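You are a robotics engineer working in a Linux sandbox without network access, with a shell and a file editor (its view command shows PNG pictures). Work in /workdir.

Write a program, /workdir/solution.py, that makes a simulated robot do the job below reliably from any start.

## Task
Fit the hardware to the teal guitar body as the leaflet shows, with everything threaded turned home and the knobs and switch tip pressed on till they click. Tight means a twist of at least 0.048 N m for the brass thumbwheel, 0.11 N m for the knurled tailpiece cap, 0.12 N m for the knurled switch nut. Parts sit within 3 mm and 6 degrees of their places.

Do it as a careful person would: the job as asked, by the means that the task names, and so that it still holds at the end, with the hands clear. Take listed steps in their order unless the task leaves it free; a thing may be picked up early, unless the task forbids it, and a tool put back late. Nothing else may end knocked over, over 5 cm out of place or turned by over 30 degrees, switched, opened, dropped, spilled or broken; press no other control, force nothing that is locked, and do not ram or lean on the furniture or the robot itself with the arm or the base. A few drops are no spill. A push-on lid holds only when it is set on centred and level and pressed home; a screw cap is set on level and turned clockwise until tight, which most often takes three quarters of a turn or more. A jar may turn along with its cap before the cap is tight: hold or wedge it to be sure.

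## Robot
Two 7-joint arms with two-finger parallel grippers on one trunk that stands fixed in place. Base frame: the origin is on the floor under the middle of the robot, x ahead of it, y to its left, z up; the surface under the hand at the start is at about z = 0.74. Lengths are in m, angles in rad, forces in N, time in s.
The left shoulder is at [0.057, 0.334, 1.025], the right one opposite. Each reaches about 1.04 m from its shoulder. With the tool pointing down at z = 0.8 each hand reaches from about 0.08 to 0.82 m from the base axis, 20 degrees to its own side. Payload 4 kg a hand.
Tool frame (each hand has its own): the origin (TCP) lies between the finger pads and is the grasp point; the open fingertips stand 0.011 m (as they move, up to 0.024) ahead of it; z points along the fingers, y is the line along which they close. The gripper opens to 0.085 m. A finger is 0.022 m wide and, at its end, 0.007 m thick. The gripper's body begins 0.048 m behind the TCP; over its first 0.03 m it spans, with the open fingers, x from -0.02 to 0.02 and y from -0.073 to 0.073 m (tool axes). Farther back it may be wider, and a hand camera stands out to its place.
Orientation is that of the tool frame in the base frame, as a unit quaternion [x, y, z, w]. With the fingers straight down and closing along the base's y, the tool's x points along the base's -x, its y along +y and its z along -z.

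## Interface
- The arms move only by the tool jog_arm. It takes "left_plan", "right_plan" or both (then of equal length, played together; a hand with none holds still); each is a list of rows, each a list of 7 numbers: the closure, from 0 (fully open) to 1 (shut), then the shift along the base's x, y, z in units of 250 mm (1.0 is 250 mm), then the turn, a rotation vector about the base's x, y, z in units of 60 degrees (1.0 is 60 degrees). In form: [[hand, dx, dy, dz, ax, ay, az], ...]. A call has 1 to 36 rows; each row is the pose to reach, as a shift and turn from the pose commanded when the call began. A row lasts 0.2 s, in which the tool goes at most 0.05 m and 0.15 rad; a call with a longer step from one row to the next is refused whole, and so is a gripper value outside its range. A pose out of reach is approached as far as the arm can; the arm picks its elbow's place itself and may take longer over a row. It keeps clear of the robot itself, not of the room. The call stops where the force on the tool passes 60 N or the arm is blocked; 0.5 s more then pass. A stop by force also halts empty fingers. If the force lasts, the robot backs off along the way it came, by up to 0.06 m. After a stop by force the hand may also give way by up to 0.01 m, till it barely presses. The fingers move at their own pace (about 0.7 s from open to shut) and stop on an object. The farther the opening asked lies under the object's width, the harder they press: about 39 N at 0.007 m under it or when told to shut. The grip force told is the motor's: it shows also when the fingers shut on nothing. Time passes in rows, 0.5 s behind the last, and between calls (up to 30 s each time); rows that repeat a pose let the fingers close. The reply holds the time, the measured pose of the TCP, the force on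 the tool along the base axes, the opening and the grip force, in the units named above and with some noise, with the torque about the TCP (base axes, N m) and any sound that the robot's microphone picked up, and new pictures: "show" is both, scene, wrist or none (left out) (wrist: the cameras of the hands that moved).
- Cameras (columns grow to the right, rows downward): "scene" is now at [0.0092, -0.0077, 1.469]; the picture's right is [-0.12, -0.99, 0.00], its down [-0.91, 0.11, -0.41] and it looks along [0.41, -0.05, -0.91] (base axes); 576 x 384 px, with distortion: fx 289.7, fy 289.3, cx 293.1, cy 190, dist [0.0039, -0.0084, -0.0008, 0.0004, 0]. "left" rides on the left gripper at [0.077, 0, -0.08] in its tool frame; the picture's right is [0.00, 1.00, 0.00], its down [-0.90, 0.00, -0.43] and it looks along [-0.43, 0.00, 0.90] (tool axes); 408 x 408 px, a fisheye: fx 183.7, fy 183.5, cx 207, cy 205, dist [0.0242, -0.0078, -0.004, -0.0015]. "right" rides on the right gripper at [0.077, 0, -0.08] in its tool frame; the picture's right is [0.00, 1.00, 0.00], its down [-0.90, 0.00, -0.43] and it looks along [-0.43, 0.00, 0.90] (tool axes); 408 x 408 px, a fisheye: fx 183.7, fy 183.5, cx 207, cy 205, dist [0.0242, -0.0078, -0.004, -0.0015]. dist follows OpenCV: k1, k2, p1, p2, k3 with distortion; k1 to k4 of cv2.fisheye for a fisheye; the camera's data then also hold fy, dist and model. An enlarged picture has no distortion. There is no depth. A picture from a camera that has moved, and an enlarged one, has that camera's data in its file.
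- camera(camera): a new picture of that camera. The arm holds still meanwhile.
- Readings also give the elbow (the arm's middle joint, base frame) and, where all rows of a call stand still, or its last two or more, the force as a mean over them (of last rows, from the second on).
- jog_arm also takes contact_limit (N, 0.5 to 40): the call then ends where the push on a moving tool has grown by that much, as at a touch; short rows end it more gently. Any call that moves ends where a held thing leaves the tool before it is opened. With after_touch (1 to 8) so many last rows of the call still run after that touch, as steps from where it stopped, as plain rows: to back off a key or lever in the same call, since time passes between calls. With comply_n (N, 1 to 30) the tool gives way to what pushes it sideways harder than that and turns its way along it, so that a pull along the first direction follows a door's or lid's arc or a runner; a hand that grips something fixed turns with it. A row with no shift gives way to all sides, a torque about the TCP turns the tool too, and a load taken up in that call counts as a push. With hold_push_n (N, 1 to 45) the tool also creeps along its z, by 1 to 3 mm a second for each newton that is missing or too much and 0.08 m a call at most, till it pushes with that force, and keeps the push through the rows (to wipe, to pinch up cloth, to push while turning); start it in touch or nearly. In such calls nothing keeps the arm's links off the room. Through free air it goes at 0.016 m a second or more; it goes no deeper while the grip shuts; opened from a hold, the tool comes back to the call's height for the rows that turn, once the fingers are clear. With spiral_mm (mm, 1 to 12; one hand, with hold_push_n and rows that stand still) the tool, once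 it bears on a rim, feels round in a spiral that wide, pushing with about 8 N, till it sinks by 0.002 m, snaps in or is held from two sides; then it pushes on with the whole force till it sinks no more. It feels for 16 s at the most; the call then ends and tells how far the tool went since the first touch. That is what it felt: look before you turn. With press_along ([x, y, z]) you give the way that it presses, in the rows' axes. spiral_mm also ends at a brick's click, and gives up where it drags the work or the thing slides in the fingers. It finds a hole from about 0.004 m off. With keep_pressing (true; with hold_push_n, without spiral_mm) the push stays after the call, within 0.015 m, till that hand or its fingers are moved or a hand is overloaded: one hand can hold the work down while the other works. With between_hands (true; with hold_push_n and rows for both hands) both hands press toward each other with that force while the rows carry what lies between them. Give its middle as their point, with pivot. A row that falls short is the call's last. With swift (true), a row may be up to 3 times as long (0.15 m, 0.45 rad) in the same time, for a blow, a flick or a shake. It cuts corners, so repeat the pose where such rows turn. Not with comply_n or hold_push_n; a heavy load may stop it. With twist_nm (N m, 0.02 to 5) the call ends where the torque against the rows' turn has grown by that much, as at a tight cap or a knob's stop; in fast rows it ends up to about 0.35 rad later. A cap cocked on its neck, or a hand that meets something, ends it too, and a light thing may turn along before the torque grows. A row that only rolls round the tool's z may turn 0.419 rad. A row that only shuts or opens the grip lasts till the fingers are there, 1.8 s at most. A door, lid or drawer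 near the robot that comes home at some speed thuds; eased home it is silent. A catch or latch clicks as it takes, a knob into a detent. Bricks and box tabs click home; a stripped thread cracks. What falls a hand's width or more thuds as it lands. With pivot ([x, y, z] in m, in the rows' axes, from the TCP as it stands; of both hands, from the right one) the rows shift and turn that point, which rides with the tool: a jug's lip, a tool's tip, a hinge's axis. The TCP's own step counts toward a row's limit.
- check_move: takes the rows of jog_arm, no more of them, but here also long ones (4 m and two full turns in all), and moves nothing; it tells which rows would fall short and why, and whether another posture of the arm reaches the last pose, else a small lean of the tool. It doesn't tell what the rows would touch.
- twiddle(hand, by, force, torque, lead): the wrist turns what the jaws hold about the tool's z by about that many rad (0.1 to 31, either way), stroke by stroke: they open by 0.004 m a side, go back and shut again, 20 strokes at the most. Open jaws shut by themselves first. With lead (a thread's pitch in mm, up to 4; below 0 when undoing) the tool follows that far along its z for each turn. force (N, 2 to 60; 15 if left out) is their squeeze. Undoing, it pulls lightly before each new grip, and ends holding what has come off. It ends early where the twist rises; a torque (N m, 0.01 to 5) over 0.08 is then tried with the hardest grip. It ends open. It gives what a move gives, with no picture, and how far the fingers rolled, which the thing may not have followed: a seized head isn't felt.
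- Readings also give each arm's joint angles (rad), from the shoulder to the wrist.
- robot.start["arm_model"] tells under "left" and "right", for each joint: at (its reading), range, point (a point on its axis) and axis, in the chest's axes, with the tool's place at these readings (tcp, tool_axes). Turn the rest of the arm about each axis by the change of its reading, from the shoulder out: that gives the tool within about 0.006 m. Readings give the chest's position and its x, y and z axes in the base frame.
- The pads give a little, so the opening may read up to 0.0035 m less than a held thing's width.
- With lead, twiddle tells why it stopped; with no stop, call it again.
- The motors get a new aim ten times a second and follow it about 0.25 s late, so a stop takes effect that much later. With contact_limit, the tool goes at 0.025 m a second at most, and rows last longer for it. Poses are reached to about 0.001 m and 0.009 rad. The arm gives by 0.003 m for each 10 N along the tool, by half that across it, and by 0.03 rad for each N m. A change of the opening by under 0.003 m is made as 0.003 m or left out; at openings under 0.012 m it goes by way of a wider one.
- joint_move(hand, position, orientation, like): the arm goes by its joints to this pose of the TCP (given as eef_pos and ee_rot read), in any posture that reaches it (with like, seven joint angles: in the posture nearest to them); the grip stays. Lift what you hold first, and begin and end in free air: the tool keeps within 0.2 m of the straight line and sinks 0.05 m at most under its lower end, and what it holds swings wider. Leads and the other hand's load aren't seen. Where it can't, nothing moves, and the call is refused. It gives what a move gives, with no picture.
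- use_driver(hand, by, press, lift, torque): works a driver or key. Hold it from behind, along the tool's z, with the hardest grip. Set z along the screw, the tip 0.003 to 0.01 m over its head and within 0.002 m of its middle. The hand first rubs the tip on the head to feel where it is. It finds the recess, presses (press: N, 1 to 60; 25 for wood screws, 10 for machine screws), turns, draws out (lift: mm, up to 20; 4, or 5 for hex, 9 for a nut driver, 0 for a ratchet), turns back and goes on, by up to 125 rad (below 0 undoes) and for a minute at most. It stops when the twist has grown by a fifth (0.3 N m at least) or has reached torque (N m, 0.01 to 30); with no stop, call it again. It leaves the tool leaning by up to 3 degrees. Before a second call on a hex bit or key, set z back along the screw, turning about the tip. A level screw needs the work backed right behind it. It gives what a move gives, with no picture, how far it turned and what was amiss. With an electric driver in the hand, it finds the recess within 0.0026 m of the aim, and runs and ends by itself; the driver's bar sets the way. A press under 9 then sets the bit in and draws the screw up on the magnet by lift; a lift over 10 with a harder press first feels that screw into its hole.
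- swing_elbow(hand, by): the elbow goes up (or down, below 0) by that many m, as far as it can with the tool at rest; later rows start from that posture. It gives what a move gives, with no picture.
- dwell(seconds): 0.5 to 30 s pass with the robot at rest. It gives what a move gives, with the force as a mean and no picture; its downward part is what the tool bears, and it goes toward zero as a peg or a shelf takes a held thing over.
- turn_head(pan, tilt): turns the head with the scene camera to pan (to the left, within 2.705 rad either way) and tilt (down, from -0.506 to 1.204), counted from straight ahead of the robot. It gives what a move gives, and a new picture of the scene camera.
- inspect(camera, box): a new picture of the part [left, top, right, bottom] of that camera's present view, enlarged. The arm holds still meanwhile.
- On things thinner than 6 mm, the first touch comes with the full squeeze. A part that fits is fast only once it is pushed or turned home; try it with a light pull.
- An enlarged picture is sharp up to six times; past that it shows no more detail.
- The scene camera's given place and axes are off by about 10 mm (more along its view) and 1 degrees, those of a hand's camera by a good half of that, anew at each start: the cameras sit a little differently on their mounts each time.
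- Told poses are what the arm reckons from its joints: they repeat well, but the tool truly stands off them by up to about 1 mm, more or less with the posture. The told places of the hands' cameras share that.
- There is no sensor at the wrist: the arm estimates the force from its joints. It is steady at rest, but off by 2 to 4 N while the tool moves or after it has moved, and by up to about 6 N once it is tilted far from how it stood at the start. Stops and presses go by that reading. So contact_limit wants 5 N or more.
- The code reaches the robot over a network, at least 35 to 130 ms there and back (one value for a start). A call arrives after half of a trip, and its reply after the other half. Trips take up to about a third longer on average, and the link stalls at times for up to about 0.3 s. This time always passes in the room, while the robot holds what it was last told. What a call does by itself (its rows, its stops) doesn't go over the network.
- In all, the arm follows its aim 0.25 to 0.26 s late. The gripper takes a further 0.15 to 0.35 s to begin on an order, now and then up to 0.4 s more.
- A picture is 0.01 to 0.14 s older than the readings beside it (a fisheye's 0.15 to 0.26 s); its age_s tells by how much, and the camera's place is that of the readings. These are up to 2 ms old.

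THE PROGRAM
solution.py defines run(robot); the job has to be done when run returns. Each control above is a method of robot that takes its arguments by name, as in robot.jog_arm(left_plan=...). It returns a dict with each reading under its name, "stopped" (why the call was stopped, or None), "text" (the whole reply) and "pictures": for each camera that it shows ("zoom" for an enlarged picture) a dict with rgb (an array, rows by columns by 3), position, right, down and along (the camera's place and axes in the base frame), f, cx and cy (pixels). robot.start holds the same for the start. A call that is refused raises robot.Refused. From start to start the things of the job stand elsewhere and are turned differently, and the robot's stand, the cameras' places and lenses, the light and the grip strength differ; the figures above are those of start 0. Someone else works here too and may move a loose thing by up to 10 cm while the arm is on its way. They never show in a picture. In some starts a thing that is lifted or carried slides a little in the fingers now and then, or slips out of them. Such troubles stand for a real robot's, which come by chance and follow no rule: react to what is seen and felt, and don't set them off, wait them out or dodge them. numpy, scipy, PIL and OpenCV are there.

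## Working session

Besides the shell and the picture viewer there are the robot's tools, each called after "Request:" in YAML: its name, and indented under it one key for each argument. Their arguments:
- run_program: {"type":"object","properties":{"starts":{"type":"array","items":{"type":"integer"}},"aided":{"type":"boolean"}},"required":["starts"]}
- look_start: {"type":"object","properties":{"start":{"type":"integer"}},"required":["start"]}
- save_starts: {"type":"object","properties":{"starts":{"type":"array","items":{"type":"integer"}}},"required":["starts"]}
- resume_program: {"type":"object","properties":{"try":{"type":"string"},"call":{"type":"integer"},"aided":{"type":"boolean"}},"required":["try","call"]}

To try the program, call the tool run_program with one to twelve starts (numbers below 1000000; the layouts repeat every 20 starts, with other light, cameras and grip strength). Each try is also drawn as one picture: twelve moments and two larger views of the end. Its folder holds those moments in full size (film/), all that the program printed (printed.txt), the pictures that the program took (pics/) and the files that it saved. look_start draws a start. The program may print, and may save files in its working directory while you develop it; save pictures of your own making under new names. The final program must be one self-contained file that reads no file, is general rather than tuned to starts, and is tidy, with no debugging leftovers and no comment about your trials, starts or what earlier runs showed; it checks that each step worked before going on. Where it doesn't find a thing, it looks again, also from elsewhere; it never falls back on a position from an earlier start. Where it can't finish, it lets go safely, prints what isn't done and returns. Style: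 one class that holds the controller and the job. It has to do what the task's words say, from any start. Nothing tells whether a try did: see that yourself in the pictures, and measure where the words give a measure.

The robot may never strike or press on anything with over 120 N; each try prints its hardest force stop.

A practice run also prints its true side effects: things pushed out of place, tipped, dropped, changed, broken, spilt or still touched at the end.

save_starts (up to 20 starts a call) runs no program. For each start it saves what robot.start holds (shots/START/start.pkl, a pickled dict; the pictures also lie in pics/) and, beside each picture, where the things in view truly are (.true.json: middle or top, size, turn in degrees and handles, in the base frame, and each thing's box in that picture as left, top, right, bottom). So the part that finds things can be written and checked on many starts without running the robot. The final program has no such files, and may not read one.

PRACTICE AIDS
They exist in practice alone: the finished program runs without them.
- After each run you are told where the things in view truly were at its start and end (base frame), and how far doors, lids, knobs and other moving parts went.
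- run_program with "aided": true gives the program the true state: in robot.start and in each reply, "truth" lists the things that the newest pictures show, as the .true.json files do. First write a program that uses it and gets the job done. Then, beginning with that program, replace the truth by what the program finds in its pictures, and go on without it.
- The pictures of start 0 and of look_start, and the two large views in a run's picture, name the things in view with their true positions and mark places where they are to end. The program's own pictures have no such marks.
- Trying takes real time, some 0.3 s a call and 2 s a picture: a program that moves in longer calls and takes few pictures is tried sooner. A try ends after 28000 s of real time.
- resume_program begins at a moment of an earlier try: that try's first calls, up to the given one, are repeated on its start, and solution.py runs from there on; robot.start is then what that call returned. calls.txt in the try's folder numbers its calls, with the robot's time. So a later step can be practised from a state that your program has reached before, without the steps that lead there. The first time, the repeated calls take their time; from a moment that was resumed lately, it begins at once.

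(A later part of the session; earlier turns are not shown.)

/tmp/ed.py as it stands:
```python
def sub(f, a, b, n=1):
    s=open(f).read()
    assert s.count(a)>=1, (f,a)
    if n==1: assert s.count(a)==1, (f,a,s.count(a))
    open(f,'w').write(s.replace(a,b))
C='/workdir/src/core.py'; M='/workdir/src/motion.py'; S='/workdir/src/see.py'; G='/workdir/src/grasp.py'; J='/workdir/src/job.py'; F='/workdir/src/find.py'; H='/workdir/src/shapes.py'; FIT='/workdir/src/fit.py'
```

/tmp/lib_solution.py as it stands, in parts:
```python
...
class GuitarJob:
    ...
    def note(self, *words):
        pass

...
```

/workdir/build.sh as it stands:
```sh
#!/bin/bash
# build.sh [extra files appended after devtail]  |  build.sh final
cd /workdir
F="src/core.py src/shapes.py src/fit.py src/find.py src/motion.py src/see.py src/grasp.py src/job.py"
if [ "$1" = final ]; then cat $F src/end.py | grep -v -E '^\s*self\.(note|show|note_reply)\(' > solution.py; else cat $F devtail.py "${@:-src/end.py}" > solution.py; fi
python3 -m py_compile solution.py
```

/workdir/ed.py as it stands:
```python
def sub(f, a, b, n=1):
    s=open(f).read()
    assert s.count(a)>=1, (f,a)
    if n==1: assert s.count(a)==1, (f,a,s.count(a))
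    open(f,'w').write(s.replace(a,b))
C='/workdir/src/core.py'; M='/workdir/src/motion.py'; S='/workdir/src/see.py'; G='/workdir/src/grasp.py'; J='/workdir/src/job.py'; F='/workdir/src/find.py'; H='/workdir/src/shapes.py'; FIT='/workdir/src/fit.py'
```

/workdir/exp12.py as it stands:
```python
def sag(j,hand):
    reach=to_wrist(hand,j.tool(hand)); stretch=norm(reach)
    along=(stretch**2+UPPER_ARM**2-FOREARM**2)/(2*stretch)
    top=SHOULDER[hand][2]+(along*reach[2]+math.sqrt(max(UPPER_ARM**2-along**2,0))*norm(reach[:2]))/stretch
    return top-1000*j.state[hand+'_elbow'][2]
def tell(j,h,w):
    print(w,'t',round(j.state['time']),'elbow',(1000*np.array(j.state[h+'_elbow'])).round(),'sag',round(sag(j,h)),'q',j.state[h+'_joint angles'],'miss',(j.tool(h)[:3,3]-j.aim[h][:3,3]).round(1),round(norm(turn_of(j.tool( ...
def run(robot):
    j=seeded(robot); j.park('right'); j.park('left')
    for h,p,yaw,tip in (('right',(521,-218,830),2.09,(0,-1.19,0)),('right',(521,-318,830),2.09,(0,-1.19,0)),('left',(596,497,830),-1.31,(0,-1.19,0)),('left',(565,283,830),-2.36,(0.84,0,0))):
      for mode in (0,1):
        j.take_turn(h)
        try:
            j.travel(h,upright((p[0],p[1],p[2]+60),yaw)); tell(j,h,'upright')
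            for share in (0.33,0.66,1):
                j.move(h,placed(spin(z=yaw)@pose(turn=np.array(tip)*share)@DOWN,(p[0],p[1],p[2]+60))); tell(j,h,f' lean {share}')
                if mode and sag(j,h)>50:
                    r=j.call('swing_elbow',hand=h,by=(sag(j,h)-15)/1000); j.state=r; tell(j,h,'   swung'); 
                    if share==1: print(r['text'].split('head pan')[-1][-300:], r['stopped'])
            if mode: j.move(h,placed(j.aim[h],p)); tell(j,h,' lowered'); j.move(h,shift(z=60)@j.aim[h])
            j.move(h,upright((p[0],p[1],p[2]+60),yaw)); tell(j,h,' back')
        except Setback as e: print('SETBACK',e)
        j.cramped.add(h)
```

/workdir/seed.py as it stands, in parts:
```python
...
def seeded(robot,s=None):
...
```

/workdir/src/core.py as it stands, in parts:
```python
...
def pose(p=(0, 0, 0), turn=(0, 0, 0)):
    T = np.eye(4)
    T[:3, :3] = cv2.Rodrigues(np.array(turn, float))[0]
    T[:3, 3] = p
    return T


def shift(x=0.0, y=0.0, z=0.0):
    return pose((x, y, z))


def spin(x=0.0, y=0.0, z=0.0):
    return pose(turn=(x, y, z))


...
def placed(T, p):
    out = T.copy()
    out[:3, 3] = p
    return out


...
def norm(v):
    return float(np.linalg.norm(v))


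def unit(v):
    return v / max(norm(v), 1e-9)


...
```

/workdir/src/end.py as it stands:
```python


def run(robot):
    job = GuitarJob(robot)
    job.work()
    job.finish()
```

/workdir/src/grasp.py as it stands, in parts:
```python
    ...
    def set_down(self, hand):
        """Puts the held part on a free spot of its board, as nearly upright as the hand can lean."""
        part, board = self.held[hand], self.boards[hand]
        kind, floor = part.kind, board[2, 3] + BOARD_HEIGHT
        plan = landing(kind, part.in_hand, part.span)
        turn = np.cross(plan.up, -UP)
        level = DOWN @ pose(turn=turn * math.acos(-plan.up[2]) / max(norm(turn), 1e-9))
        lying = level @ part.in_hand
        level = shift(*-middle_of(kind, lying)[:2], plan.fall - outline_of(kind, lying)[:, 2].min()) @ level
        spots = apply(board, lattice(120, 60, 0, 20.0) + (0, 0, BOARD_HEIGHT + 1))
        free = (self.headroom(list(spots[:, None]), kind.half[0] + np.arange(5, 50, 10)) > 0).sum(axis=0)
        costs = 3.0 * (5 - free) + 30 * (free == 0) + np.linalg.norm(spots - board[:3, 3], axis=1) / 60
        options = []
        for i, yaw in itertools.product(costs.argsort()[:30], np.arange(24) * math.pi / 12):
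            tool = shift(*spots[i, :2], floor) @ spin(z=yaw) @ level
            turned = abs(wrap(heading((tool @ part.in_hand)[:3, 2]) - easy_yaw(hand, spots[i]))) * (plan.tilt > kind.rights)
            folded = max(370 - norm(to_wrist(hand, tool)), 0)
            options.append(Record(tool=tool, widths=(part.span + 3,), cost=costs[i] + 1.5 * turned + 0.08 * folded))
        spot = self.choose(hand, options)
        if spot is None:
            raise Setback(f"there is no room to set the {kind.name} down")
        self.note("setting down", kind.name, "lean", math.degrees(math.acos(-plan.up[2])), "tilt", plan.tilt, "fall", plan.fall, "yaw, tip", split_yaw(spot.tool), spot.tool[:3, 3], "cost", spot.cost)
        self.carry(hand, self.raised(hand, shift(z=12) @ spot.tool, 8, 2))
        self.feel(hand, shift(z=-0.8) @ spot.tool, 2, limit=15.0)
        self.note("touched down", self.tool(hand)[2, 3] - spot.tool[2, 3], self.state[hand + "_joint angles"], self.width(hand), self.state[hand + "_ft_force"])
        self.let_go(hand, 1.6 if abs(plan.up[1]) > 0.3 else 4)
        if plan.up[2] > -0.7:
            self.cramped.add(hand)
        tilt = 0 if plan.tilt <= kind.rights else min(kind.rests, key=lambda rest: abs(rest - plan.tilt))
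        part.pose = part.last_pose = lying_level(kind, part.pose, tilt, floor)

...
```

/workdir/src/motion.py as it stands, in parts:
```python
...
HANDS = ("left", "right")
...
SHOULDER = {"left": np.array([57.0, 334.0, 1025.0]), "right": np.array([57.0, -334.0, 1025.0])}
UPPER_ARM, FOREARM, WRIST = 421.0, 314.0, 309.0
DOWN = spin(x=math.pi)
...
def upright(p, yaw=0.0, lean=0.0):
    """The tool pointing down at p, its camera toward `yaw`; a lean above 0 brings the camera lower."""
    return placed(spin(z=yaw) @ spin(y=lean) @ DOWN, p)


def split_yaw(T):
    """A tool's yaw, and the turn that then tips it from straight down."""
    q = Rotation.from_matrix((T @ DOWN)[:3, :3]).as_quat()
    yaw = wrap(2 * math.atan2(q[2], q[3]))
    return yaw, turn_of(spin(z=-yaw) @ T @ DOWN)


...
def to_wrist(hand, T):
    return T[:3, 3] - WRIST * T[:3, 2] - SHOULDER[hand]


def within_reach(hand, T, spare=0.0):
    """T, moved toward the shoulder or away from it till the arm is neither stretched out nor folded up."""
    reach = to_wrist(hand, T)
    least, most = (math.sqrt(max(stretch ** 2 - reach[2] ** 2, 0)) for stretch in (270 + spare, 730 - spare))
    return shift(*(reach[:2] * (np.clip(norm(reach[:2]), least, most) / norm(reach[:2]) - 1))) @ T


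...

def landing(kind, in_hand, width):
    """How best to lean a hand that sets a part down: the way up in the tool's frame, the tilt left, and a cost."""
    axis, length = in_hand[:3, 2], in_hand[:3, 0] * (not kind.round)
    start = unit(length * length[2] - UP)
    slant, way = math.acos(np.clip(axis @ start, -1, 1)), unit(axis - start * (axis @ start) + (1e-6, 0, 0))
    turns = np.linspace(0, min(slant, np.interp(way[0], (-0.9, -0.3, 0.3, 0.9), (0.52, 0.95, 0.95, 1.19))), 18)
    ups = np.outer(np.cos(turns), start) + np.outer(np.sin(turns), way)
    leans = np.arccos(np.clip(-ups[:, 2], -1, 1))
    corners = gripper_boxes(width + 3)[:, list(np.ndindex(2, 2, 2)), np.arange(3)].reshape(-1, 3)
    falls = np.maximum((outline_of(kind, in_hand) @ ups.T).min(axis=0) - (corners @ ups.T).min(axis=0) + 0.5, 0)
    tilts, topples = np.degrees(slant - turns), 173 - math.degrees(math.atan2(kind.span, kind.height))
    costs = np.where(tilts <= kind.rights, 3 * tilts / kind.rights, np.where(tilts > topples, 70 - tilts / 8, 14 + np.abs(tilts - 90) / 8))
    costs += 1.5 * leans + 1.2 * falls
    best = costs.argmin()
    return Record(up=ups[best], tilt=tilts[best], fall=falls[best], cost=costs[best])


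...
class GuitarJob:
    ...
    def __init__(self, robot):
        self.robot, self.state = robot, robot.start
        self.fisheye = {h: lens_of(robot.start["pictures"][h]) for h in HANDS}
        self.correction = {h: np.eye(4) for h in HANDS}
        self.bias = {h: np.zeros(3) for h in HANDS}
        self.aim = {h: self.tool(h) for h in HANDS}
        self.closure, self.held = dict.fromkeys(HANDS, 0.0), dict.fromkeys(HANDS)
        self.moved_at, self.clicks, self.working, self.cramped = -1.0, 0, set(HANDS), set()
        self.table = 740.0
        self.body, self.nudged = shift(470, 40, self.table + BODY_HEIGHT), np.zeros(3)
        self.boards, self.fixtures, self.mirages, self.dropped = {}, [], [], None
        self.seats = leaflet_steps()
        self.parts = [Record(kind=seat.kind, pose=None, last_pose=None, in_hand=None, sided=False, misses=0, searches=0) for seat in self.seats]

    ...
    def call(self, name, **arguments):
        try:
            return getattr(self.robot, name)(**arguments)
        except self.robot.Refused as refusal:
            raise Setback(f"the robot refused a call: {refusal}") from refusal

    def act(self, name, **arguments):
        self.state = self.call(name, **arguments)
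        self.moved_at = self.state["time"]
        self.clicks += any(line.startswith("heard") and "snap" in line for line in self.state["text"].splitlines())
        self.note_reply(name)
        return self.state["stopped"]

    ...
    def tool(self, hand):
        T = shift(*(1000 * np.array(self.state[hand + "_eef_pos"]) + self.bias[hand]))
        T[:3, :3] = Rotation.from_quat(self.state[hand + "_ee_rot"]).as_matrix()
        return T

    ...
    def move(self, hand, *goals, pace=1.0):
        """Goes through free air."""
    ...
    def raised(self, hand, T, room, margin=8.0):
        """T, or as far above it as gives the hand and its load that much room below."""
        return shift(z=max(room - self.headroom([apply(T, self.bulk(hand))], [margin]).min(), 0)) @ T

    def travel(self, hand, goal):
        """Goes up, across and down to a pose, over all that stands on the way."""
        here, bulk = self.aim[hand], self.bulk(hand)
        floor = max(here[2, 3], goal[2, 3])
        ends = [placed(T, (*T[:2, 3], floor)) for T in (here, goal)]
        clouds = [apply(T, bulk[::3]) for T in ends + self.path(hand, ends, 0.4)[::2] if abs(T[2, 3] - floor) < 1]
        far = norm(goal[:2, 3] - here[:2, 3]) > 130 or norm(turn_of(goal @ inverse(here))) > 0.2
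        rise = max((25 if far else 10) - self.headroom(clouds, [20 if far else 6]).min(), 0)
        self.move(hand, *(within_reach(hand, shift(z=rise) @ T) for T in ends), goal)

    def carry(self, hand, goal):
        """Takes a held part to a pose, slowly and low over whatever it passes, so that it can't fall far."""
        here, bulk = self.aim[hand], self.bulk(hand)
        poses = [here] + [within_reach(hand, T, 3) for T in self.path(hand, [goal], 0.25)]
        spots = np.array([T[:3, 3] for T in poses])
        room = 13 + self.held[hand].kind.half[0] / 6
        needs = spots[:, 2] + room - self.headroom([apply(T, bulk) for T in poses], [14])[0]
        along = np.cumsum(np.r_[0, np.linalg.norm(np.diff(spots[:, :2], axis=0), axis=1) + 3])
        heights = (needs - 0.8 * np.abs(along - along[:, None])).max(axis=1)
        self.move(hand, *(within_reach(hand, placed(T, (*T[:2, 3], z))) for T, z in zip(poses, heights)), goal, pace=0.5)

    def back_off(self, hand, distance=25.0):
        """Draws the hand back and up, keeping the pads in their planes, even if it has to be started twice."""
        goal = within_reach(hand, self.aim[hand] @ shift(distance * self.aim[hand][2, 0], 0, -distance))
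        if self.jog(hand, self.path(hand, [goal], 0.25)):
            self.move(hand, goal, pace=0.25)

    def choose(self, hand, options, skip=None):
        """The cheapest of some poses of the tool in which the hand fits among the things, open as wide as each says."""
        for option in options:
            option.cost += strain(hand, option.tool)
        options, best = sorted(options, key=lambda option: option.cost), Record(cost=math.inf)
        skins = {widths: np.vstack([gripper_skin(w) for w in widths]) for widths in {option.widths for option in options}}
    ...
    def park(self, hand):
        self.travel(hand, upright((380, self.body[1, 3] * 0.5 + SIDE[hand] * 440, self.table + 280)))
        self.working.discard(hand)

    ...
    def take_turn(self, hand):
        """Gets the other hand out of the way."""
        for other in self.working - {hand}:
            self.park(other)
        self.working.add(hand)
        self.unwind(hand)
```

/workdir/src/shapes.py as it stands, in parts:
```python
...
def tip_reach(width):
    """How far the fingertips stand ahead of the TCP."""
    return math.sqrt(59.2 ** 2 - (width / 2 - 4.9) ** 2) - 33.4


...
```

Request:
run_program:
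  starts: [3]

```text
start 3: the program ran to its end; ended at 153 s after 64 calls; force stops 0; side effects: none; picture: runs/026_start3/film.png
truly, at the start (base frame, m): teal guitar body middle [0.504, 0.088, 0.774], turned -90.0 degrees; grey foam pad middle [0.455, -0.208, 0.754], turned 0.0 degrees; silver neck pickup middle [0.515, -0.191, 0.762], turned 166.0 degrees; cream pickup ring middle [0.608, -0.227, 0.752], turned -5.0 degrees; grey foam pad middle [0.422, -0.352, 0.754], turned -70.0 degrees; black bridge pickup middle [0.54, -0.411, 0.754], turned 178.0 degrees; cream pickup ring middle [0.649, -0.367, 0.749], turned 104.0 degrees; saddle bridge middle [0.564, 0.487, 0.754], turned -170.0 degrees; tailpiece bar middle [0.653, 0.422, 0.755], turned 154.0 degrees; round jack plate middle [0.59, 0.365, 0.761], turned 180.0 degrees; cream switch washer middle [0.385, -0.19, 0.756], turned 180.0 degrees; brass thumbwheel middle [0.48, 0.505, 0.757], turned 180.0 degrees; knurled tailpiece cap middle [0.455, 0.392, 0.755], turned -14.0 degrees; brass thumbwheel middle [0.48, 0.455, 0.757], turned 180.0 degrees; knurled tailpiece cap middle [0.54, 0.375, 0.755], turned 166.0 degrees; black volume knob middle [0.409, 0.538, 0.753], turned 38.0 degrees
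truly, at the end (base frame, m): teal guitar body middle [0.504, 0.088, 0.774], turned -90.0 degrees; grey foam pad middle [0.455, -0.208, 0.754], turned 0.0 degrees; silver neck pickup middle [0.515, -0.191, 0.762], turned 166.0 degrees; cream pickup ring middle [0.608, -0.227, 0.752], turned -5.0 degrees; grey foam pad middle [0.422, -0.352, 0.754], turned -70.0 degrees; black bridge pickup middle [0.54, -0.411, 0.754], turned 178.0 degrees; cream pickup ring middle [0.649, -0.367, 0.749], turned 104.0 degrees; saddle bridge middle [0.564, 0.487, 0.754], turned -170.0 degrees; tailpiece bar middle [0.653, 0.422, 0.755], turned 154.0 degrees; round jack plate middle [0.59, 0.365, 0.761], turned 180.0 degrees; cream switch washer middle [0.385, -0.19, 0.756], turned 180.0 degrees; brass thumbwheel middle [0.48, 0.505, 0.757], turned 180.0 degrees; knurled tailpiece cap middle [0.455, 0.392, 0.755], turned -14.0 degrees; brass thumbwheel middle [0.48, 0.455, 0.757], turned 180.0 degrees; knurled tailpiece cap middle [0.54, 0.375, 0.755], turned 166.0 degrees; black volume knob middle [0.409, 0.538, 0.753], turned 38.0 degrees
0.33 t 105 elbow [ 313.  492. 1320.] sag 0 q [-0.552, 0.796, -0.08, 1.255, -0.349, 1.206, 1.951] miss [ 0.4  0.1 -0.1] 0.002
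 lean 0.66 t 107 elbow [ 302.  576. 1266.] sag 5 q [-0.777, 0.965, -0.232, 1.157, -0.543, 1.379, 2.129] miss [-0.1 -0.1 -0.2] 0.003
 lean 1 t 108 elbow [ 294.  644. 1180.] sag 12 q [-0.916, 1.199, -0.36, 1.026, -0.691, 1.574, 2.218] miss [0.  0.3 0. ] 0.003
 lowered t 109 elbow [ 307.  651. 1138.] sag 11 q [-0.901, 1.304, -0.328, 0.997, -0.695, 1.545, 2.293] miss [ 0.1 -0.2 -0.2] 0.003
 back t 114 elbow [ 331.  406. 1338.] sag -1 q [-0.257, 0.731, 0.089, 1.299, -0.065, 1.121, 1.662] miss [ 0.   0.  -0.3] 0.003
upright t 126 elbow [ 302.  305. 1368.] sag -1 q [0.126, 0.614, 0.052, 1.525, -0.035, 1.004, 2.3] miss [ 0.1 -0.3 -0.2] 0.001
 lean 0.33 t 127 elbow [ 265.  357. 1391.] sag 0 q [-0.105, 0.515, -0.105, 1.766, -0.232, 0.679, 2.552] miss [-0.1  0.1  0.2] 0.003
 lean 0.66 t 128 elbow [ 242.  451. 1384.] sag 12 q [-0.559, 0.555, -0.538, 1.957, -0.443, 0.382, 2.887] miss [-0.1  0.   0.4] 0.001
 lean 1 t 129 elbow [ 222.  603. 1301.] sag 78 q [-1.007, 0.867, -1.035, 2.101, -0.379, 0.07, 3.077] miss [ 0.  -0.2  0.2] 0.001
 back t 131 elbow [ 305.  340. 1367.] sag 0 q [-0.019, 0.625, -0.18, 1.517, 0.124, 1.011, 2.162] miss [ 0.2 -0.2  0.3] 0.003
upright t 144 elbow [ 302.  304. 1368.] sag -2 q [0.131, 0.614, 0.063, 1.524, -0.042, 1.009, 2.302] miss [-0.1 -0.2 -0.2] 0.003
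 lean 0.33 t 145 elbow [ 266.  354. 1391.] sag -1 q [-0.093, 0.517, -0.091, 1.761, -0.237, 0.688, 2.543] miss [ 0.   0.1 -0.1] 0.003
 lean 0.66 t 146 elbow [ 242.  452. 1384.] sag 12 q [-0.56, 0.555, -0.538, 1.957, -0.443, 0.38, 2.883] miss [-0.1  0.2  0.1] 0.002
 lean 1 t 147 elbow [ 222.  603. 1301.] sag 78 q [-1.007, 0.867, -1.037, 2.105, -0.379, 0.065, 3.079] miss [ 0.1 -0.4  0.2] 0.001
   swung t 148 elbow [ 222.  604. 1300.] sag 79 q [-1.009, 0.871, -1.037, 2.103, -0.377, 0.066, 3.081] miss [ 0.  -0.1 -0.2] 0.003
que: [-0.04, -0.25, 0.08]
right_width: 0.0852
right_grasp_force: 0.3
right_joint angles: [-0.536, 0.103, -0.363, 1.854, 0.04, 1.197, 0.161]
right_elbow: [0.0921, -0.3561, 1.4441]
chest position: [-0.0001, 0.0001, 1.0247]
chest axes: [[1.0, 0.0, 0.0], [0.0, 1.0, 0.0], [0.0, 0.0, 1.0]]
stops so far: 1 None
 lowered t 149 elbow [ 256.  630. 1246.] sag 92 q [-0.969, 1.031, -0.97, 2.128, 0.044, -0.075, 2.782] miss [-0.3 -0.2 -0.1] 0.003
 back t 153 elbow [ 309.  369. 1362.] sag 5 q [-0.134, 0.648, -0.372, 1.517, 0.26, 1.025, 2.054] miss [ 0.2 -0.1  0.4] 0.002
```

```bash
cd /workdir && head -62 runs/026_start3/printed.txt | grep -v -E "^(right_|left_|chest|que)" | cut -c1-150
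```

```text
upright t 17 elbow [ 271. -266. 1383.] sag -1 q [0.318, 0.55, 0.124, 1.649, -0.077, 0.949, 1.922] miss [ 0.1  0.  -0.1] 0.001
 lean 0.33 t 18 elbow [ 321. -333. 1355.] sag -2 q [0.009, 0.668, -0.005, 1.508, -0.368, 1.187, 2.253] miss [ 0.  -0.3  0.1] 0.002
 lean 0.66 t 20 elbow [ 376. -400. 1294.] sag 0 q [-0.201, 0.878, -0.119, 1.332, -0.525, 1.463, 2.4] miss [ 0.1  0.  -0.1] 0.003
 lean 1 t 21 elbow [ 419. -456. 1204.] sag 3 q [-0.323, 1.134, -0.216, 1.147, -0.642, 1.733, 2.424] miss [-0.1  0.2  0.4] 0.003
 back t 24 elbow [ 270. -267. 1384.] sag -2 q [0.316, 0.548, 0.122, 1.653, -0.079, 0.942, 1.927] miss [0.4 0.1 0. ] 0.003
upright t 34 elbow [ 280. -301. 1382.] sag 0 q [0.155, 0.557, -0.12, 1.641, 0.075, 0.951, 1.789] miss [-0.1 -0.2  0. ] 0.001
 lean 0.33 t 36 elbow [ 323. -376. 1350.] sag 4 q [-0.152, 0.689, -0.283, 1.501, -0.19, 1.145, 2.101] miss [-0.1  0.1  0.2] 0.002
 lean 0.66 t 37 elbow [ 372. -442. 1284.] sag 9 q [-0.326, 0.913, -0.365, 1.321, -0.37, 1.408, 2.271] miss [0.4 0.2 0.2] 0.002
 lean 1 t 39 elbow [ 411. -494. 1190.] sag 17 q [-0.422, 1.175, -0.445, 1.136, -0.489, 1.665, 2.318] miss [ 0.1 -0.2  0.1] 0.001
 lowered t 40 elbow [ 426. -498. 1147.] sag 17 q [-0.415, 1.283, -0.433, 1.114, -0.454, 1.611, 2.375] miss [-0.4  0.  -0.5] 0.002
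 back t 44 elbow [ 279. -302. 1383.] sag 0 q [0.154, 0.553, -0.124, 1.646, 0.079, 0.942, 1.784] miss [0.1 0.1 0.3] 0.002
upright t 54 elbow [ 271. -340. 1389.] sag -1 q [-0.021, 0.527, -0.061, 1.693, 0.038, 0.925, 2.037] miss [-0.1 -0.3  0.1] 0.002
 lean 0.33 t 56 elbow [ 316. -412. 1349.] sag 1 q [-0.29, 0.695, -0.194, 1.477, -0.201, 1.222, 2.302] miss [ 0.  -0.2 -0.1] 0.004
 lean 0.66 t 57 elbow [ 365. -475. 1276.] sag 4 q [-0.428, 0.935, -0.248, 1.229, -0.353, 1.562, 2.419] miss [0.1 0.  0.2] 0.001
 lean 1 t 59 elbow [ 402. -525. 1174.] sag 8 q [-0.503, 1.213, -0.325, 0.981, -0.475, 1.876, 2.407] miss [0.1 0.2 0.2] 0.002
 back t 61 elbow [ 270. -337. 1389.] sag -1 q [-0.009, 0.524, -0.045, 1.693, 0.028, 0.923, 2.04] miss [ 0.1 -0.2  0.4] 0.002
upright t 73 elbow [ 274. -341. 1387.] sag -1 q [-0.028, 0.536, -0.073, 1.682, 0.044, 0.937, 2.028] miss [ 0.1 -0.1 -0.6] 0.005
 lean 0.33 t 74 elbow [ 317. -410. 1348.] sag 2 q [-0.279, 0.696, -0.176, 1.468, -0.211, 1.234, 2.32] miss [ 0.2 -0.2  0.3] 0.002
 lean 0.66 t 76 elbow [ 366. -476. 1275.] sag 4 q [-0.429, 0.939, -0.255, 1.223, -0.346, 1.566, 2.412] miss [0.1 0.1 0.1] 0.002
 lean 1 t 77 elbow [ 401. -527. 1174.] sag 9 q [-0.51, 1.213, -0.332, 0.981, -0.471, 1.874, 2.402] miss [ 0.4 -0.3  0.4] 0.002
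SETBACK the right arm was stopped: stopped in row 2 (right hand): the arm was blocked; the commanded pose is now the measured one
upright t 88 elbow [ 326.  420. 1338.] sag -1 q [-0.307, 0.731, -0.005, 1.297, 0.005, 1.117, 1.607] miss [0.2 0.3 0.1] 0.003
 lean 0.33 t 89 elbow [ 305.  504. 1319.] sag 2 q [-0.599, 0.799, -0.173, 1.258, -0.283, 1.185, 1.902] miss [0.3 0.2 0.2] 0.003
 lean 0.66 t 91 elbow [ 292.  588. 1263.] sag 8 q [-0.822, 0.976, -0.326, 1.159, -0.478, 1.349, 2.091] miss [0.1 0.  0.2] 0.003
 lean 1 t 92 elbow [ 285.  654. 1171.] sag 19 q [-0.948, 1.222, -0.45, 1.016, -0.621, 1.555, 2.182] miss [0.  0.2 0.1] 0.001
 back t 95 elbow [ 325.  420. 1339.] sag -1 q [-0.307, 0.728, -0.007, 1.304, 0.007, 1.112, 1.606] miss [-0.1 -0.1 -0.2] 0.003
upright t 104 elbow [ 331.  402. 1339.] sag -1 q [-0.241, 0.726, 0.117, 1.307, -0.086, 1.112, 1.672] miss [-0.1  0.1 -0.1] 0.003
 lean 0.33 t 105 elbow [ 313.  492. 1320.] sag 0 q [-0.552, 0.796, -0.08, 1.255, -0.349, 1.206, 1.951] miss [ 0.4  0.1 -0.1] 0.002
 lean 0.66 t 107 elbow [ 302.  576. 1266.] sag 5 q [-0.777, 0.965, -0.232, 1.157, -0.543, 1.379, 2.129] miss [-0.1 -0.1 -0.2] 0.003
 lean 1 t 108 elbow [ 294.  644. 1180.] sag 12 q [-0.916, 1.199, -0.36, 1.026, -0.691, 1.574, 2.218] miss [0.  0.3 0. ] 0.003
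 lowered t 109 elbow [ 307.  651. 1138.] sag 11 q [-0.901, 1.304, -0.328, 0.997, -0.695, 1.545, 2.293] miss [ 0.1 -0.2 -0.2] 0.003
 back t 114 elbow [ 331.  406. 1338.] sag -1 q [-0.257, 0.731, 0.089, 1.299, -0.065, 1.121, 1.662] miss [ 0.   0.  -0.3] 0.003
upright t 126 elbow [ 302.  305. 1368.] sag -1 q [0.126, 0.614, 0.052, 1.525, -0.035, 1.004, 2.3] miss [ 0.1 -0.3 -0.2] 0.001
 lean 0.33 t 127 elbow [ 265.  357. 1391.] sag 0 q [-0.105, 0.515, -0.105, 1.766, -0.232, 0.679, 2.552] miss [-0.1  0.1  0.2] 0.003
 lean 0.66 t 128 elbow [ 242.  451. 1384.] sag 12 q [-0.559, 0.555, -0.538, 1.957, -0.443, 0.382, 2.887] miss [-0.1  0.   0.4] 0.001
 lean 1 t 129 elbow [ 222.  603. 1301.] sag 78 q [-1.007, 0.867, -1.035, 2.101, -0.379, 0.07, 3.077] miss [ 0.  -0.2  0.2] 0.001
 back t 131 elbow [ 305.  340. 1367.] sag 0 q [-0.019, 0.625, -0.18, 1.517, 0.124, 1.011, 2.162] miss [ 0.2 -0.2  0.3] 0.003
upright t 144 elbow [ 302.  304. 1368.] sag -2 q [0.131, 0.614, 0.063, 1.524, -0.042, 1.009, 2.302] miss [-0.1 -0.2 -0.2] 0.003
 lean 0.33 t 145 elbow [ 266.  354. 1391.] sag -1 q [-0.093, 0.517, -0.091, 1.761, -0.237, 0.688, 2.543] miss [ 0.   0.1 -0.1] 0.003
 lean 0.66 t 146 elbow [ 242.  452. 1384.] sag 12 q [-0.56, 0.555, -0.538, 1.957, -0.443, 0.38, 2.883] miss [-0.1  0.2  0.1] 0.002
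 lean 1 t 147 elbow [ 222.  603. 1301.] sag 78 q [-1.007, 0.867, -1.037, 2.105, -0.379, 0.065, 3.079] miss [ 0.1 -0.4  0.2] 0.001
   swung t 148 elbow [ 222.  604. 1300.] sag 79 q [-1.009, 0.871, -1.037, 2.103, -0.377, 0.066, 3.081] miss [ 0.  -0.1 -0.2] 0.003
stops so far: 1 None
 lowered t 149 elbow [ 256.  630. 1246.] sag 92 q [-0.969, 1.031, -0.97, 2.128, 0.044, -0.075, 2.782] miss [-0.3 -0.2 -0.1] 0.003
 back t 153 elbow [ 309.  369. 1362.] sag 5 q [-0.134, 0.648, -0.372, 1.517, 0.26, 1.025, 2.054] miss [ 0.2 -0.1  0.4] 0.002
```

```bash
cd /workdir && grep -n -E "hover|setting down|touched down|unwound|SETBACK|gripped" runs/025_start43/log.txt | tail -52 | head -30 | cut -c1-210 | sed -E 's/ +/ /g'; ls runs/025_start43 | tail -22 | tr '\n' ' '; head -c 600 runs/025_start43/calls.txt
```

```text
445:[1528s 2057r #848] SETBACK the switch tip can't be slid 
449:[1558s 2093r #860] SETBACK there was no room for the fingers at the switch tip 
452:[1569s 2103r #868] SETBACK the switch tip isn't where it was expected 
458:[1608s 2153r #889] SETBACK there was no room for the fingers at the switch tip 
461:[1618s 2162r #897] SETBACK the switch tip isn't where it was expected 
466:[1643s 2186r #917] hover [ 0.1 -0.02 0.49] fit 0.97 yaw, tip 0.34 [-0. 0.21 0. ] cost 30.01 (14.4, 10) False depth 9.23
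467:[1643s 2186r #917] -> 140_hover
468:[1646s 2190r #919] gripped 9.20 43.30 short 0.39 [ 0.04 0.24 -0.39 0.16 0.25 -0.21]
469:[1647s 2192r #920] setting down switch tip lean 68.18 tilt 10.07 fall 1.50 yaw, tip 2.09 [-0. -1.19 0. ] [ 521.05 -217.38 769.61] cost 2.63
473:[1662s 2213r #924] touched down 12.23 [-0.616, 1.576, -1.093, 1.047, 0.188, 1.518, 2.016] 9.20 [2.1, 1.0, -1.1]
474:[1672s 2221r #928] unwound [-0.625, 1.539, -1.108, 1.023, 0.166, 1.574, 1.997] [-0.038, 0.295, -0.466, 1.569, 0.134, 1.311, 0.175]
479:[1687s 2237r #940] SETBACK the switch tip isn't where it was expected 
485:[1760s 2343r #1041] SETBACK the switch tip wasn't found 
490:[1790s 2370r #1061] hover [-0.32 0.25 0.44] fit 0.88 yaw, tip 2.09 [0. 0.21 0. ] cost 27.14 (20, 10) False depth 8.67
491:[1790s 2370r #1061] -> 150_hover
492:[1790s 2370r #1061] SETBACK the switch tip lies the other way round 
495:[1811s 2386r #1074] hover [ 0.31 -0.53 0.26] fit 0.77 yaw, tip -1.05 [-0. 0.21 0. ] cost 26.39 (20, 10) False depth 8.67
496:[1811s 2386r #1074] -> 152_hover
497:[1814s 2388r #1076] gripped 9.20 43.50 short 0.18 [-0.41 -0.09 -0.18 -0.06 -0.21 0.06]
498:[1815s 2389r #1077] setting down switch tip lean 68.18 tilt 9.60 fall 3.98 yaw, tip 2.09 [ 0. -1.19 0. ] [ 521.75 -218.57 769.61] cost 2.62
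500:[1830s 2404r #1081] touched down 9.10 [-0.613, 1.58, -1.07, 1.038, 0.164, 1.524, 2.035] 9.20 [0.7, 0.5, -2.0]
501:[1839s 2412r #1085] unwound [-0.62, 1.571, -1.086, 1.016, 0.141, 1.58, 2.011] [-0.031, 0.293, -0.457, 1.567, 0.133, 1.314, 0.176]
506:[1853s 2425r #1097] SETBACK the switch tip isn't where it was expected 
511:[1886s 2456r #1117] hover [-0.03 0.27 0.43] fit 0.88 yaw, tip 2.10 [-0. 0.21 -0. ] cost 27.90 (20, 10) False depth 8.67
512:[1886s 2456r #1117] -> 157_hover
513:[1886s 2456r #1117] SETBACK the switch tip lies the other way round 
516:[1905s 2473r #1129] hover [ 0.37 -0.66 0.36] fit 0.80 yaw, tip -1.04 [-0. 0.21 0. ] cost 26.08 (20, 10) False depth 8.67
517:[1905s 2473r #1129] -> 159_hover
518:[1907s 2475r #1131] gripped 9.20 43.70 short 0.20 [ 0.19 0.07 -0.21 -0.03 0.22 0.17]
519:[1908s 2476r #1132] setting down switch tip lean 68.18 tilt 10.04 fall 3.23 yaw, tip 2.09 [ 0. -1.19 0. ] [ 521.61 -218.34 769.61] cost 2.62
157_hover.pkl 158_examine.jpg 158_examine.pkl 159_hover.jpg 159_hover.pkl 160_target.jpg 160_target.pkl 161_examine.jpg 161_examine.pkl 162_search.jpg 162_search.pkl 163_examine.jpg 163_examine.pkl 164_hover.jpg 164_hover.pkl calls.txt film film.png log.txt pics printed.txt solution.py 1 4.6 s jog_arm
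2 6.0 s jog_arm
3 10.6 s jog_arm
4 11.9 s jog_arm
5 13.0 s dwell
6 13.0 s camera
7 15.4 s jog_arm
8 17.0 s dwell
9 17.1 s inspect
10 17.1 s inspect
11 17.3 s inspect
12 17.3 s inspect
13 19.2 s jog_arm
14 20.8 s dwell
15 20.8 s inspect
16 20.9 s inspect
17 21.0 s inspect
18 21.1 s inspect
19 23.7 s jog_arm
20 25.3 s dwell
21 25.3 s inspect
22 25.4 s inspect
23 25.5 s inspect
24 25.6 s inspect
25 31.9 s jog_arm
26 32.9 s dwell
27 33.0 s camera
28 37.1 s jog_arm
29 38.2 s dwell
30 38.3 s inspect
31 38.4 s inspect
32 38.4 s inspect
33 38.5 s inspect
34 38.6 s inspect
35 38.7 s ins
```

```bash
cd /workdir && python3 - <<'EOF'
s=open('exp12.py').read()
s=s[:s.index('def run(')]+'''
def run(robot):
    j=seeded(robot); j.park('right'); j.park('left')
    for h,p0,yaw0,p,yaw,tip in (('right',(480,-210,860),-1.05,(521,-218,860),2.09,(0,-1.19,0)),('right',(480,-210,860),0.34,(521,-218,860),2.09,(0,-1.19,0)),('left',(480,400,860),1.8,(596,497,860),-1.31,(0,-1.19,0)),('left',(480,400,860),1.0,(565,283,860),-2.36,(0.84,0,0))):
      for mode in (0,1):
        j.take_turn(h)
        try:
            j.travel(h,upright(p0,yaw0,0.21)); tell(j,h,'start')
            if mode: j.move(h,upright(p,yaw,0),pace=0.5); tell(j,h,' turned')
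            j.move(h,placed(spin(z=yaw)@pose(turn=np.array(tip))@DOWN,p),pace=0.5); tell(j,h,f' leant {mode}')
            if sag(j,h)>50:
                j.state=j.call('swing_elbow',hand=h,by=(sag(j,h)-15)/1000); tell(j,h,'   swung'); 
        except Setback as e: print('SETBACK',e)
        j.cramped.add(h)
'''
open('exp12.py','w').write(s)
EOF
./build.sh /tmp/seed.py exp12.py
```

```text
(no output)
```

Request:
run_program:
  starts: [3]

```text
start 3: the program ran to its end; ended at 173 s after 47 calls; force stops 0; side effects: none; picture: runs/027_start3/film.png
truly, at the start (base frame, m): teal guitar body middle [0.504, 0.088, 0.774], turned -90.0 degrees; grey foam pad middle [0.455, -0.208, 0.754], turned 0.0 degrees; silver neck pickup middle [0.515, -0.191, 0.762], turned 166.0 degrees; cream pickup ring middle [0.608, -0.227, 0.752], turned -5.0 degrees; grey foam pad middle [0.422, -0.352, 0.754], turned -70.0 degrees; black bridge pickup middle [0.54, -0.411, 0.754], turned 178.0 degrees; cream pickup ring middle [0.649, -0.367, 0.749], turned 104.0 degrees; saddle bridge middle [0.564, 0.487, 0.754], turned -170.0 degrees; tailpiece bar middle [0.653, 0.422, 0.755], turned 154.0 degrees; round jack plate middle [0.59, 0.365, 0.761], turned 180.0 degrees; cream switch washer middle [0.385, -0.19, 0.756], turned 180.0 degrees; brass thumbwheel middle [0.48, 0.505, 0.757], turned 180.0 degrees; knurled tailpiece cap middle [0.455, 0.392, 0.755], turned -14.0 degrees; brass thumbwheel middle [0.48, 0.455, 0.757], turned 180.0 degrees; knurled tailpiece cap middle [0.54, 0.375, 0.755], turned 166.0 degrees; black volume knob middle [0.409, 0.538, 0.753], turned 38.0 degrees
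truly, at the end (base frame, m): teal guitar body middle [0.504, 0.088, 0.774], turned -90.0 degrees; grey foam pad middle [0.455, -0.208, 0.754], turned 0.0 degrees; silver neck pickup middle [0.515, -0.191, 0.762], turned 166.0 degrees; cream pickup ring middle [0.608, -0.227, 0.752], turned -5.0 degrees; grey foam pad middle [0.422, -0.352, 0.754], turned -70.0 degrees; black bridge pickup middle [0.54, -0.411, 0.754], turned 178.0 degrees; cream pickup ring middle [0.649, -0.367, 0.749], turned 104.0 degrees; saddle bridge middle [0.564, 0.487, 0.754], turned -170.0 degrees; tailpiece bar middle [0.653, 0.422, 0.755], turned 154.0 degrees; round jack plate middle [0.59, 0.365, 0.761], turned 180.0 degrees; cream switch washer middle [0.385, -0.19, 0.756], turned 180.0 degrees; brass thumbwheel middle [0.48, 0.505, 0.757], turned 180.0 degrees; knurled tailpiece cap middle [0.455, 0.392, 0.755], turned -14.0 degrees; brass thumbwheel middle [0.48, 0.455, 0.757], turned 180.0 degrees; knurled tailpiece cap middle [0.54, 0.375, 0.755], turned 166.0 degrees; black volume knob middle [0.409, 0.538, 0.753], turned 38.0 degrees
07. -341. 1365.] sag 7 q [-0.019, 0.634, -0.391, 1.672, 0.288, 0.892, 1.606] miss [0.3 0.2 0.2] 0.003
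 leant 1 t 47 elbow [ 406. -541. 1140.] sag 47 q [-0.529, 1.304, -0.728, 1.122, -0.25, 1.576, 2.182] miss [-0.1 -0.3  0.2] 0.003
start t 57 elbow [ 299. -236. 1358.] sag -2 q [0.394, 0.654, 0.171, 1.599, -0.089, 1.107, 0.14] miss [ 0.   0.3 -0.5] 0.002
 leant 0 t 62 elbow [ 400. -558. 1122.] sag 64 q [-0.571, 1.349, -0.852, 1.124, -0.15, 1.553, 2.112] miss [0.1 0.1 0.2] 0.002
   swung t 64 elbow [ 418. -498. 1169.] sag 17 q [-0.424, 1.227, -0.442, 1.133, -0.475, 1.634, 2.346] miss [ 0.4 -0.   0.2] 0.005
start t 74 elbow [ 300. -239. 1358.] sag -1 q [0.382, 0.654, 0.154, 1.595, -0.079, 1.11, 0.133] miss [ 0.1  0.  -0.1] 0.002
 turned t 78 elbow [ 303. -331. 1368.] sag 4 q [0.019, 0.621, -0.33, 1.677, 0.241, 0.88, 1.649] miss [0.1 0.  0.2] 0.004
 leant 1 t 80 elbow [ 407. -533. 1148.] sag 40 q [-0.511, 1.285, -0.675, 1.129, -0.291, 1.578, 2.218] miss [0.  0.  0.4] 0.002
start t 91 elbow [ 279.  342. 1384.] sag 5 q [-0.026, 0.543, 0.426, 1.871, -0.564, 0.89, -1.007] miss [ 0.1  0.2 -0.4] 0.004
 leant 0 t 99 elbow [212. 719. 973.] sag 198 q [-1.171, 1.709, -1.642, 1.0, 0.534, 1.484, 1.555] miss [-0.2  0.   0.4] 0.002
   swung t 102 elbow [ 289.  659. 1152.] sag 19 q [-0.948, 1.271, -0.454, 1.007, -0.599, 1.529, 2.208] miss [0.  0.2 0.2] 0.005
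start t 115 elbow [ 304.  288. 1365.] sag 23 q [0.197, 0.618, 0.777, 1.871, -0.757, 1.019, -0.827] miss [0.4 0.7 0. ] 0.003
 turned t 122 elbow [ 337.  418. 1329.] sag -1 q [-0.29, 0.761, 0.03, 1.344, -0.026, 1.037, 1.635] miss [0.  0.3 0.1] 0.001
 leant 1 t 124 elbow [ 290.  659. 1153.] sag 18 q [-0.946, 1.269, -0.44, 1.014, -0.616, 1.527, 2.215] miss [0.  0.3 0.1] 0.004
start t 135 elbow [ 321.  298. 1353.] sag 18 q [0.148, 0.667, 0.658, 1.719, -0.56, 1.131, -0.26] miss [-0.3  0.6 -0.3] 0.003
 leant 0 t 143 elbow [ 335.  313. 1343.] sag 17 q [0.084, 0.707, 0.583, 2.155, 1.421, -1.1, 1.025] miss [ 0.1 -0.2  0. ] 0.002
start t 160 elbow [ 322.  297. 1353.] sag 18 q [0.152, 0.667, 0.66, 1.719, -0.562, 1.133, -0.26] miss [-0.2 -0.3 -0.4] 0.003
 turned t 166 elbow [ 319.  344. 1356.] sag 1 q [-0.033, 0.667, -0.201, 1.559, 0.155, 0.929, 2.136] miss [-0.1 -0.2 -0.2] 0.003
 leant 1 t 168 elbow [ 239.  618. 1274.] sag 87 q [-0.99, 0.949, -1.012, 2.115, -0.056, -0.003, 2.812] miss [0.1 0.  0.3] 0.003
   swung t 173 elbow [ 268.  508. 1345.] sag 16 q [-0.688, 0.716, -0.497, 2.133, 1.494, -0.433, 1.148] miss [-1.   0.4  0.3] 0.005
```

```bash
cd /workdir && cat runs/027_start3/printed.txt | cut -c1-120
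```

```text
start t 16 elbow [ 278. -221. 1368.] sag 9 q [0.489, 0.611, 0.532, 1.77, -0.576, 1.021, -0.719] miss [-0.2  0.1  0.2] 0.
 leant 0 t 24 elbow [ 384. -599. 1035.] sag 152 q [-0.668, 1.56, -1.33, 1.119, 0.276, 1.567, 1.794] miss [-0.1  0.   0.1
   swung t 26 elbow [ 417. -502. 1167.] sag 20 q [-0.435, 1.232, -0.473, 1.133, -0.447, 1.625, 2.328] miss [-0.1 -0.1  0
start t 38 elbow [ 279. -251. 1375.] sag 3 q [0.372, 0.583, 0.351, 1.77, -0.468, 0.963, -0.824] miss [-0.1 -0.6  0.1] 0.
 turned t 45 elbow [ 307. -341. 1365.] sag 7 q [-0.019, 0.634, -0.391, 1.672, 0.288, 0.892, 1.606] miss [0.3 0.2 0.2] 0.
 leant 1 t 47 elbow [ 406. -541. 1140.] sag 47 q [-0.529, 1.304, -0.728, 1.122, -0.25, 1.576, 2.182] miss [-0.1 -0.3  0.
start t 57 elbow [ 299. -236. 1358.] sag -2 q [0.394, 0.654, 0.171, 1.599, -0.089, 1.107, 0.14] miss [ 0.   0.3 -0.5] 0.
 leant 0 t 62 elbow [ 400. -558. 1122.] sag 64 q [-0.571, 1.349, -0.852, 1.124, -0.15, 1.553, 2.112] miss [0.1 0.1 0.2] 
   swung t 64 elbow [ 418. -498. 1169.] sag 17 q [-0.424, 1.227, -0.442, 1.133, -0.475, 1.634, 2.346] miss [ 0.4 -0.   0
start t 74 elbow [ 300. -239. 1358.] sag -1 q [0.382, 0.654, 0.154, 1.595, -0.079, 1.11, 0.133] miss [ 0.1  0.  -0.1] 0.
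 turned t 78 elbow [ 303. -331. 1368.] sag 4 q [0.019, 0.621, -0.33, 1.677, 0.241, 0.88, 1.649] miss [0.1 0.  0.2] 0.004
 leant 1 t 80 elbow [ 407. -533. 1148.] sag 40 q [-0.511, 1.285, -0.675, 1.129, -0.291, 1.578, 2.218] miss [0.  0.  0.4]
start t 91 elbow [ 279.  342. 1384.] sag 5 q [-0.026, 0.543, 0.426, 1.871, -0.564, 0.89, -1.007] miss [ 0.1  0.2 -0.4] 0
 leant 0 t 99 elbow [212. 719. 973.] sag 198 q [-1.171, 1.709, -1.642, 1.0, 0.534, 1.484, 1.555] miss [-0.2  0.   0.4] 0
   swung t 102 elbow [ 289.  659. 1152.] sag 19 q [-0.948, 1.271, -0.454, 1.007, -0.599, 1.529, 2.208] miss [0.  0.2 0.2
start t 115 elbow [ 304.  288. 1365.] sag 23 q [0.197, 0.618, 0.777, 1.871, -0.757, 1.019, -0.827] miss [0.4 0.7 0. ] 0.
 turned t 122 elbow [ 337.  418. 1329.] sag -1 q [-0.29, 0.761, 0.03, 1.344, -0.026, 1.037, 1.635] miss [0.  0.3 0.1] 0.
 leant 1 t 124 elbow [ 290.  659. 1153.] sag 18 q [-0.946, 1.269, -0.44, 1.014, -0.616, 1.527, 2.215] miss [0.  0.3 0.1]
start t 135 elbow [ 321.  298. 1353.] sag 18 q [0.148, 0.667, 0.658, 1.719, -0.56, 1.131, -0.26] miss [-0.3  0.6 -0.3] 0
 leant 0 t 143 elbow [ 335.  313. 1343.] sag 17 q [0.084, 0.707, 0.583, 2.155, 1.421, -1.1, 1.025] miss [ 0.1 -0.2  0. ]
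start t 160 elbow [ 322.  297. 1353.] sag 18 q [0.152, 0.667, 0.66, 1.719, -0.562, 1.133, -0.26] miss [-0.2 -0.3 -0.4] 0
 turned t 166 elbow [ 319.  344. 1356.] sag 1 q [-0.033, 0.667, -0.201, 1.559, 0.155, 0.929, 2.136] miss [-0.1 -0.2 -0.2
 leant 1 t 168 elbow [ 239.  618. 1274.] sag 87 q [-0.99, 0.949, -1.012, 2.115, -0.056, -0.003, 2.812] miss [0.1 0.  0.3
   swung t 173 elbow [ 268.  508. 1345.] sag 16 q [-0.688, 0.716, -0.497, 2.133, 1.494, -0.433, 1.148] miss [-1.   0.4  
```

```bash
cd /workdir && cat > /tmp/p5.py <<'EOF'
exec(open('/workdir/ed.py').read())
sub(M,'''    """T, moved toward the shoulder or away from it till the arm is neither stretched out nor folded up."""
    reach = to_wrist(hand, T)
    least, most = (math.sqrt(max(stretch ** 2 - reach[2] ** 2, 0)) for stretch in (270 + spare, 730 - spare))
''','''    """T, moved toward the shoulder or away from it till the arm is neither stretched out, folded up nor bolt upright."""
    reach = to_wrist(hand, T)
    least, most = (leg(stretch, reach[2]) for stretch in (270 + spare, 730 - spare))
    least = max(least, 63 + leg(FOREARM, leg(UPPER_ARM, 63) - reach[2]))
''')
sub(C,'''def unit(v):''','''def leg(hypotenuse, other):
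    return math.sqrt(max(hypotenuse ** 2 - other ** 2, 0))


def unit(v):''')
sub(M,'''        self.move(hand, *(within_reach(hand, shift(z=rise) @ T) for T in ends), goal)
''','''        self.move(hand, *(within_reach(hand, shift(z=rise) @ T) for T in ends), goal)
        self.lift_elbow(hand)
''')
sub(M,'''zip(poses, heights)), goal, pace=0.5)
''','''zip(poses, heights)), goal, pace=0.5)
        self.lift_elbow(hand)

    def lift_elbow(self, hand):
        """Brings an elbow that has sagged back up, away from what stands on the bench."""
        reach = to_wrist(hand, self.tool(hand))
        out, along = unit(reach), (norm(reach) ** 2 + UPPER_ARM ** 2 - FOREARM ** 2) / (2 * norm(reach))
        sag = SHOULDER[hand][2] + along * out[2] + leg(UPPER_ARM, along) * norm(out[:2]) - 1000 * self.state[hand + "_elbow"][2]
        if sag > 45:
            self.act("swing_elbow", hand=hand, by=min(sag - 15, 200) / 1000)
            self.note("elbow lifted", sag, self.state[hand + "_joint angles"], self.tool(hand)[:3, 3] - self.aim[hand][:3, 3])
            self.aim[hand] = self.tool(hand)
''')
sub(M,"upright((380, self.body","upright((420, self.body")
sub(M,'''def landing(kind, in_hand, width):''','''def landing(kind, in_hand, width, daring=1.0):''')
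sub(M,"min(slant, np.interp(way[0],","min(slant, daring * np.interp(way[0],")
sub(M,"self.moved_at, self.clicks, self.working, self.cramped = -1.0, 0, set(HANDS), set()","self.moved_at, self.clicks, self.balks = -1.0, 0, 0\n        self.working, self.cramped = set(HANDS), set()")
sub(G,'''        plan = landing(kind, part.in_hand, part.span)
''','''        plan = landing(kind, part.in_hand, part.span, 0.6 ** max(self.balks - 1, 0))
        self.balks += 1
''')
sub(G,'''        self.carry(hand, self.raised(hand, shift(z=12) @ spot.tool, 8, 2))
''','''        if plan.up[2] > -0.85:
            self.carry(hand, self.raised(hand, upright(spot.tool[:3, 3], split_yaw(spot.tool)[0]), 20))
        self.carry(hand, self.raised(hand, shift(z=12) @ spot.tool, 8, 2))
''')
sub(G,'''        if plan.up[2] > -0.7:
            self.cramped.add(hand)
''','''        self.balks = 0
        if plan.up[2] > -0.7:
            self.cramped.add(hand)
''')
sub(G,'''cost=costs[i] + 1.5 * turned + 0.08 * folded))''','''cost=costs[i] + 1.5 * turned + 0.08 * folded + 3 * (self.balks > 1) * math.sin(self.balks + yaw)))''')
sub(H,"math.sqrt(59.2 ** 2 - (width / 2 - 4.9) ** 2) - 33.4","leg(59.2, width / 2 - 4.9) - 33.4")
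EOF
python3 /tmp/p5.py; grep -n "elbow\|def \|joint" mock0.py | head -30
```

```text
12:def search(j,hand,part): raise Setback('search '+part.kind.name)
16:    def __init__(s,n):
17:        s.start=pickle.load(open(f'/workdir/shots/{n}/start.pkl','rb')); s.t=0; s.w={h:85. for h in HANDS}; s.T={}; s.q={h:s.start[h+'_joint angles'][6] for h in HANDS}; s.n=0; s.pics=0; s.warn=set(); s.span=0
20:    def reply(s,stopped=None,text='',**k):
23:            r.update({h+'_eef_pos':s.T[h][:3,3]/1000,h+'_ee_rot':Rotation.from_matrix(s.T[h][:3,:3]).as_quat(),h+'_width':s.w[h]/1000,h+'_ft_force':[0,0,0],h+'_torque':[0,0,0],h+'_grasp_force':30,h+'_joint angles':[0]*6+[s.q[h]]})
25:    def jog_arm(s,left_plan=None,right_plan=None,**o):
47:    def joint_move(s,hand,position,orientation,like):
49:    def dwell(s,seconds): s.t+=seconds; return s.reply()
50:    def twiddle(s,**k): s.t+=10; return s.reply('twist')
51:    def pic(s,h):
54:    def camera(s,camera): r=s.reply(); r['pictures'][camera]=s.pic(camera); return r
55:    def inspect(s,camera,box): r=s.reply(); r['pictures']['zoom']=s.pic(camera); return r
57:def pg(j,*a):
61:def fit(j,hand,seat): j.robot.seat=j.seats.index(seat); return _fit(j,hand,seat)
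```

```bash
cd /workdir && sed -i "s/h+'_grasp_force':30,/h+'_grasp_force':30,h+'_elbow':[0,0,2],/" mock0.py && ./build.sh && (python3 mock0.py 2 > /tmp/m2.txt 2>&1 & python3 mock0.py 7 > /tmp/m7.txt 2>&1; wait); tail -n 12 /tmp/m2.txt /tmp/m7.txt | cut -c1-200
```

```text
==> /tmp/m2.txt <==
/workdir/solution.py:457: RuntimeWarning: divide by zero encountered in divide
  usable &= length > 0.03 * view.lens.fx / np.linalg.norm(seen, axis=1)
Setback: there was no room for the fingers at the tailpiece cap.
All parts are fitted.
START 2 calls 704 pics 148 sim 1015 cpu 69 plan 9.2 []

==> /tmp/m7.txt <==
/workdir/solution.py:457: RuntimeWarning: divide by zero encountered in divide
  usable &= length > 0.03 * view.lens.fx / np.linalg.norm(seen, axis=1)
Setback: there was no room for the fingers at the tailpiece cap.
All parts are fitted.
START 7 calls 703 pics 148 sim 1011 cpu 76 plan 10.6 []
```

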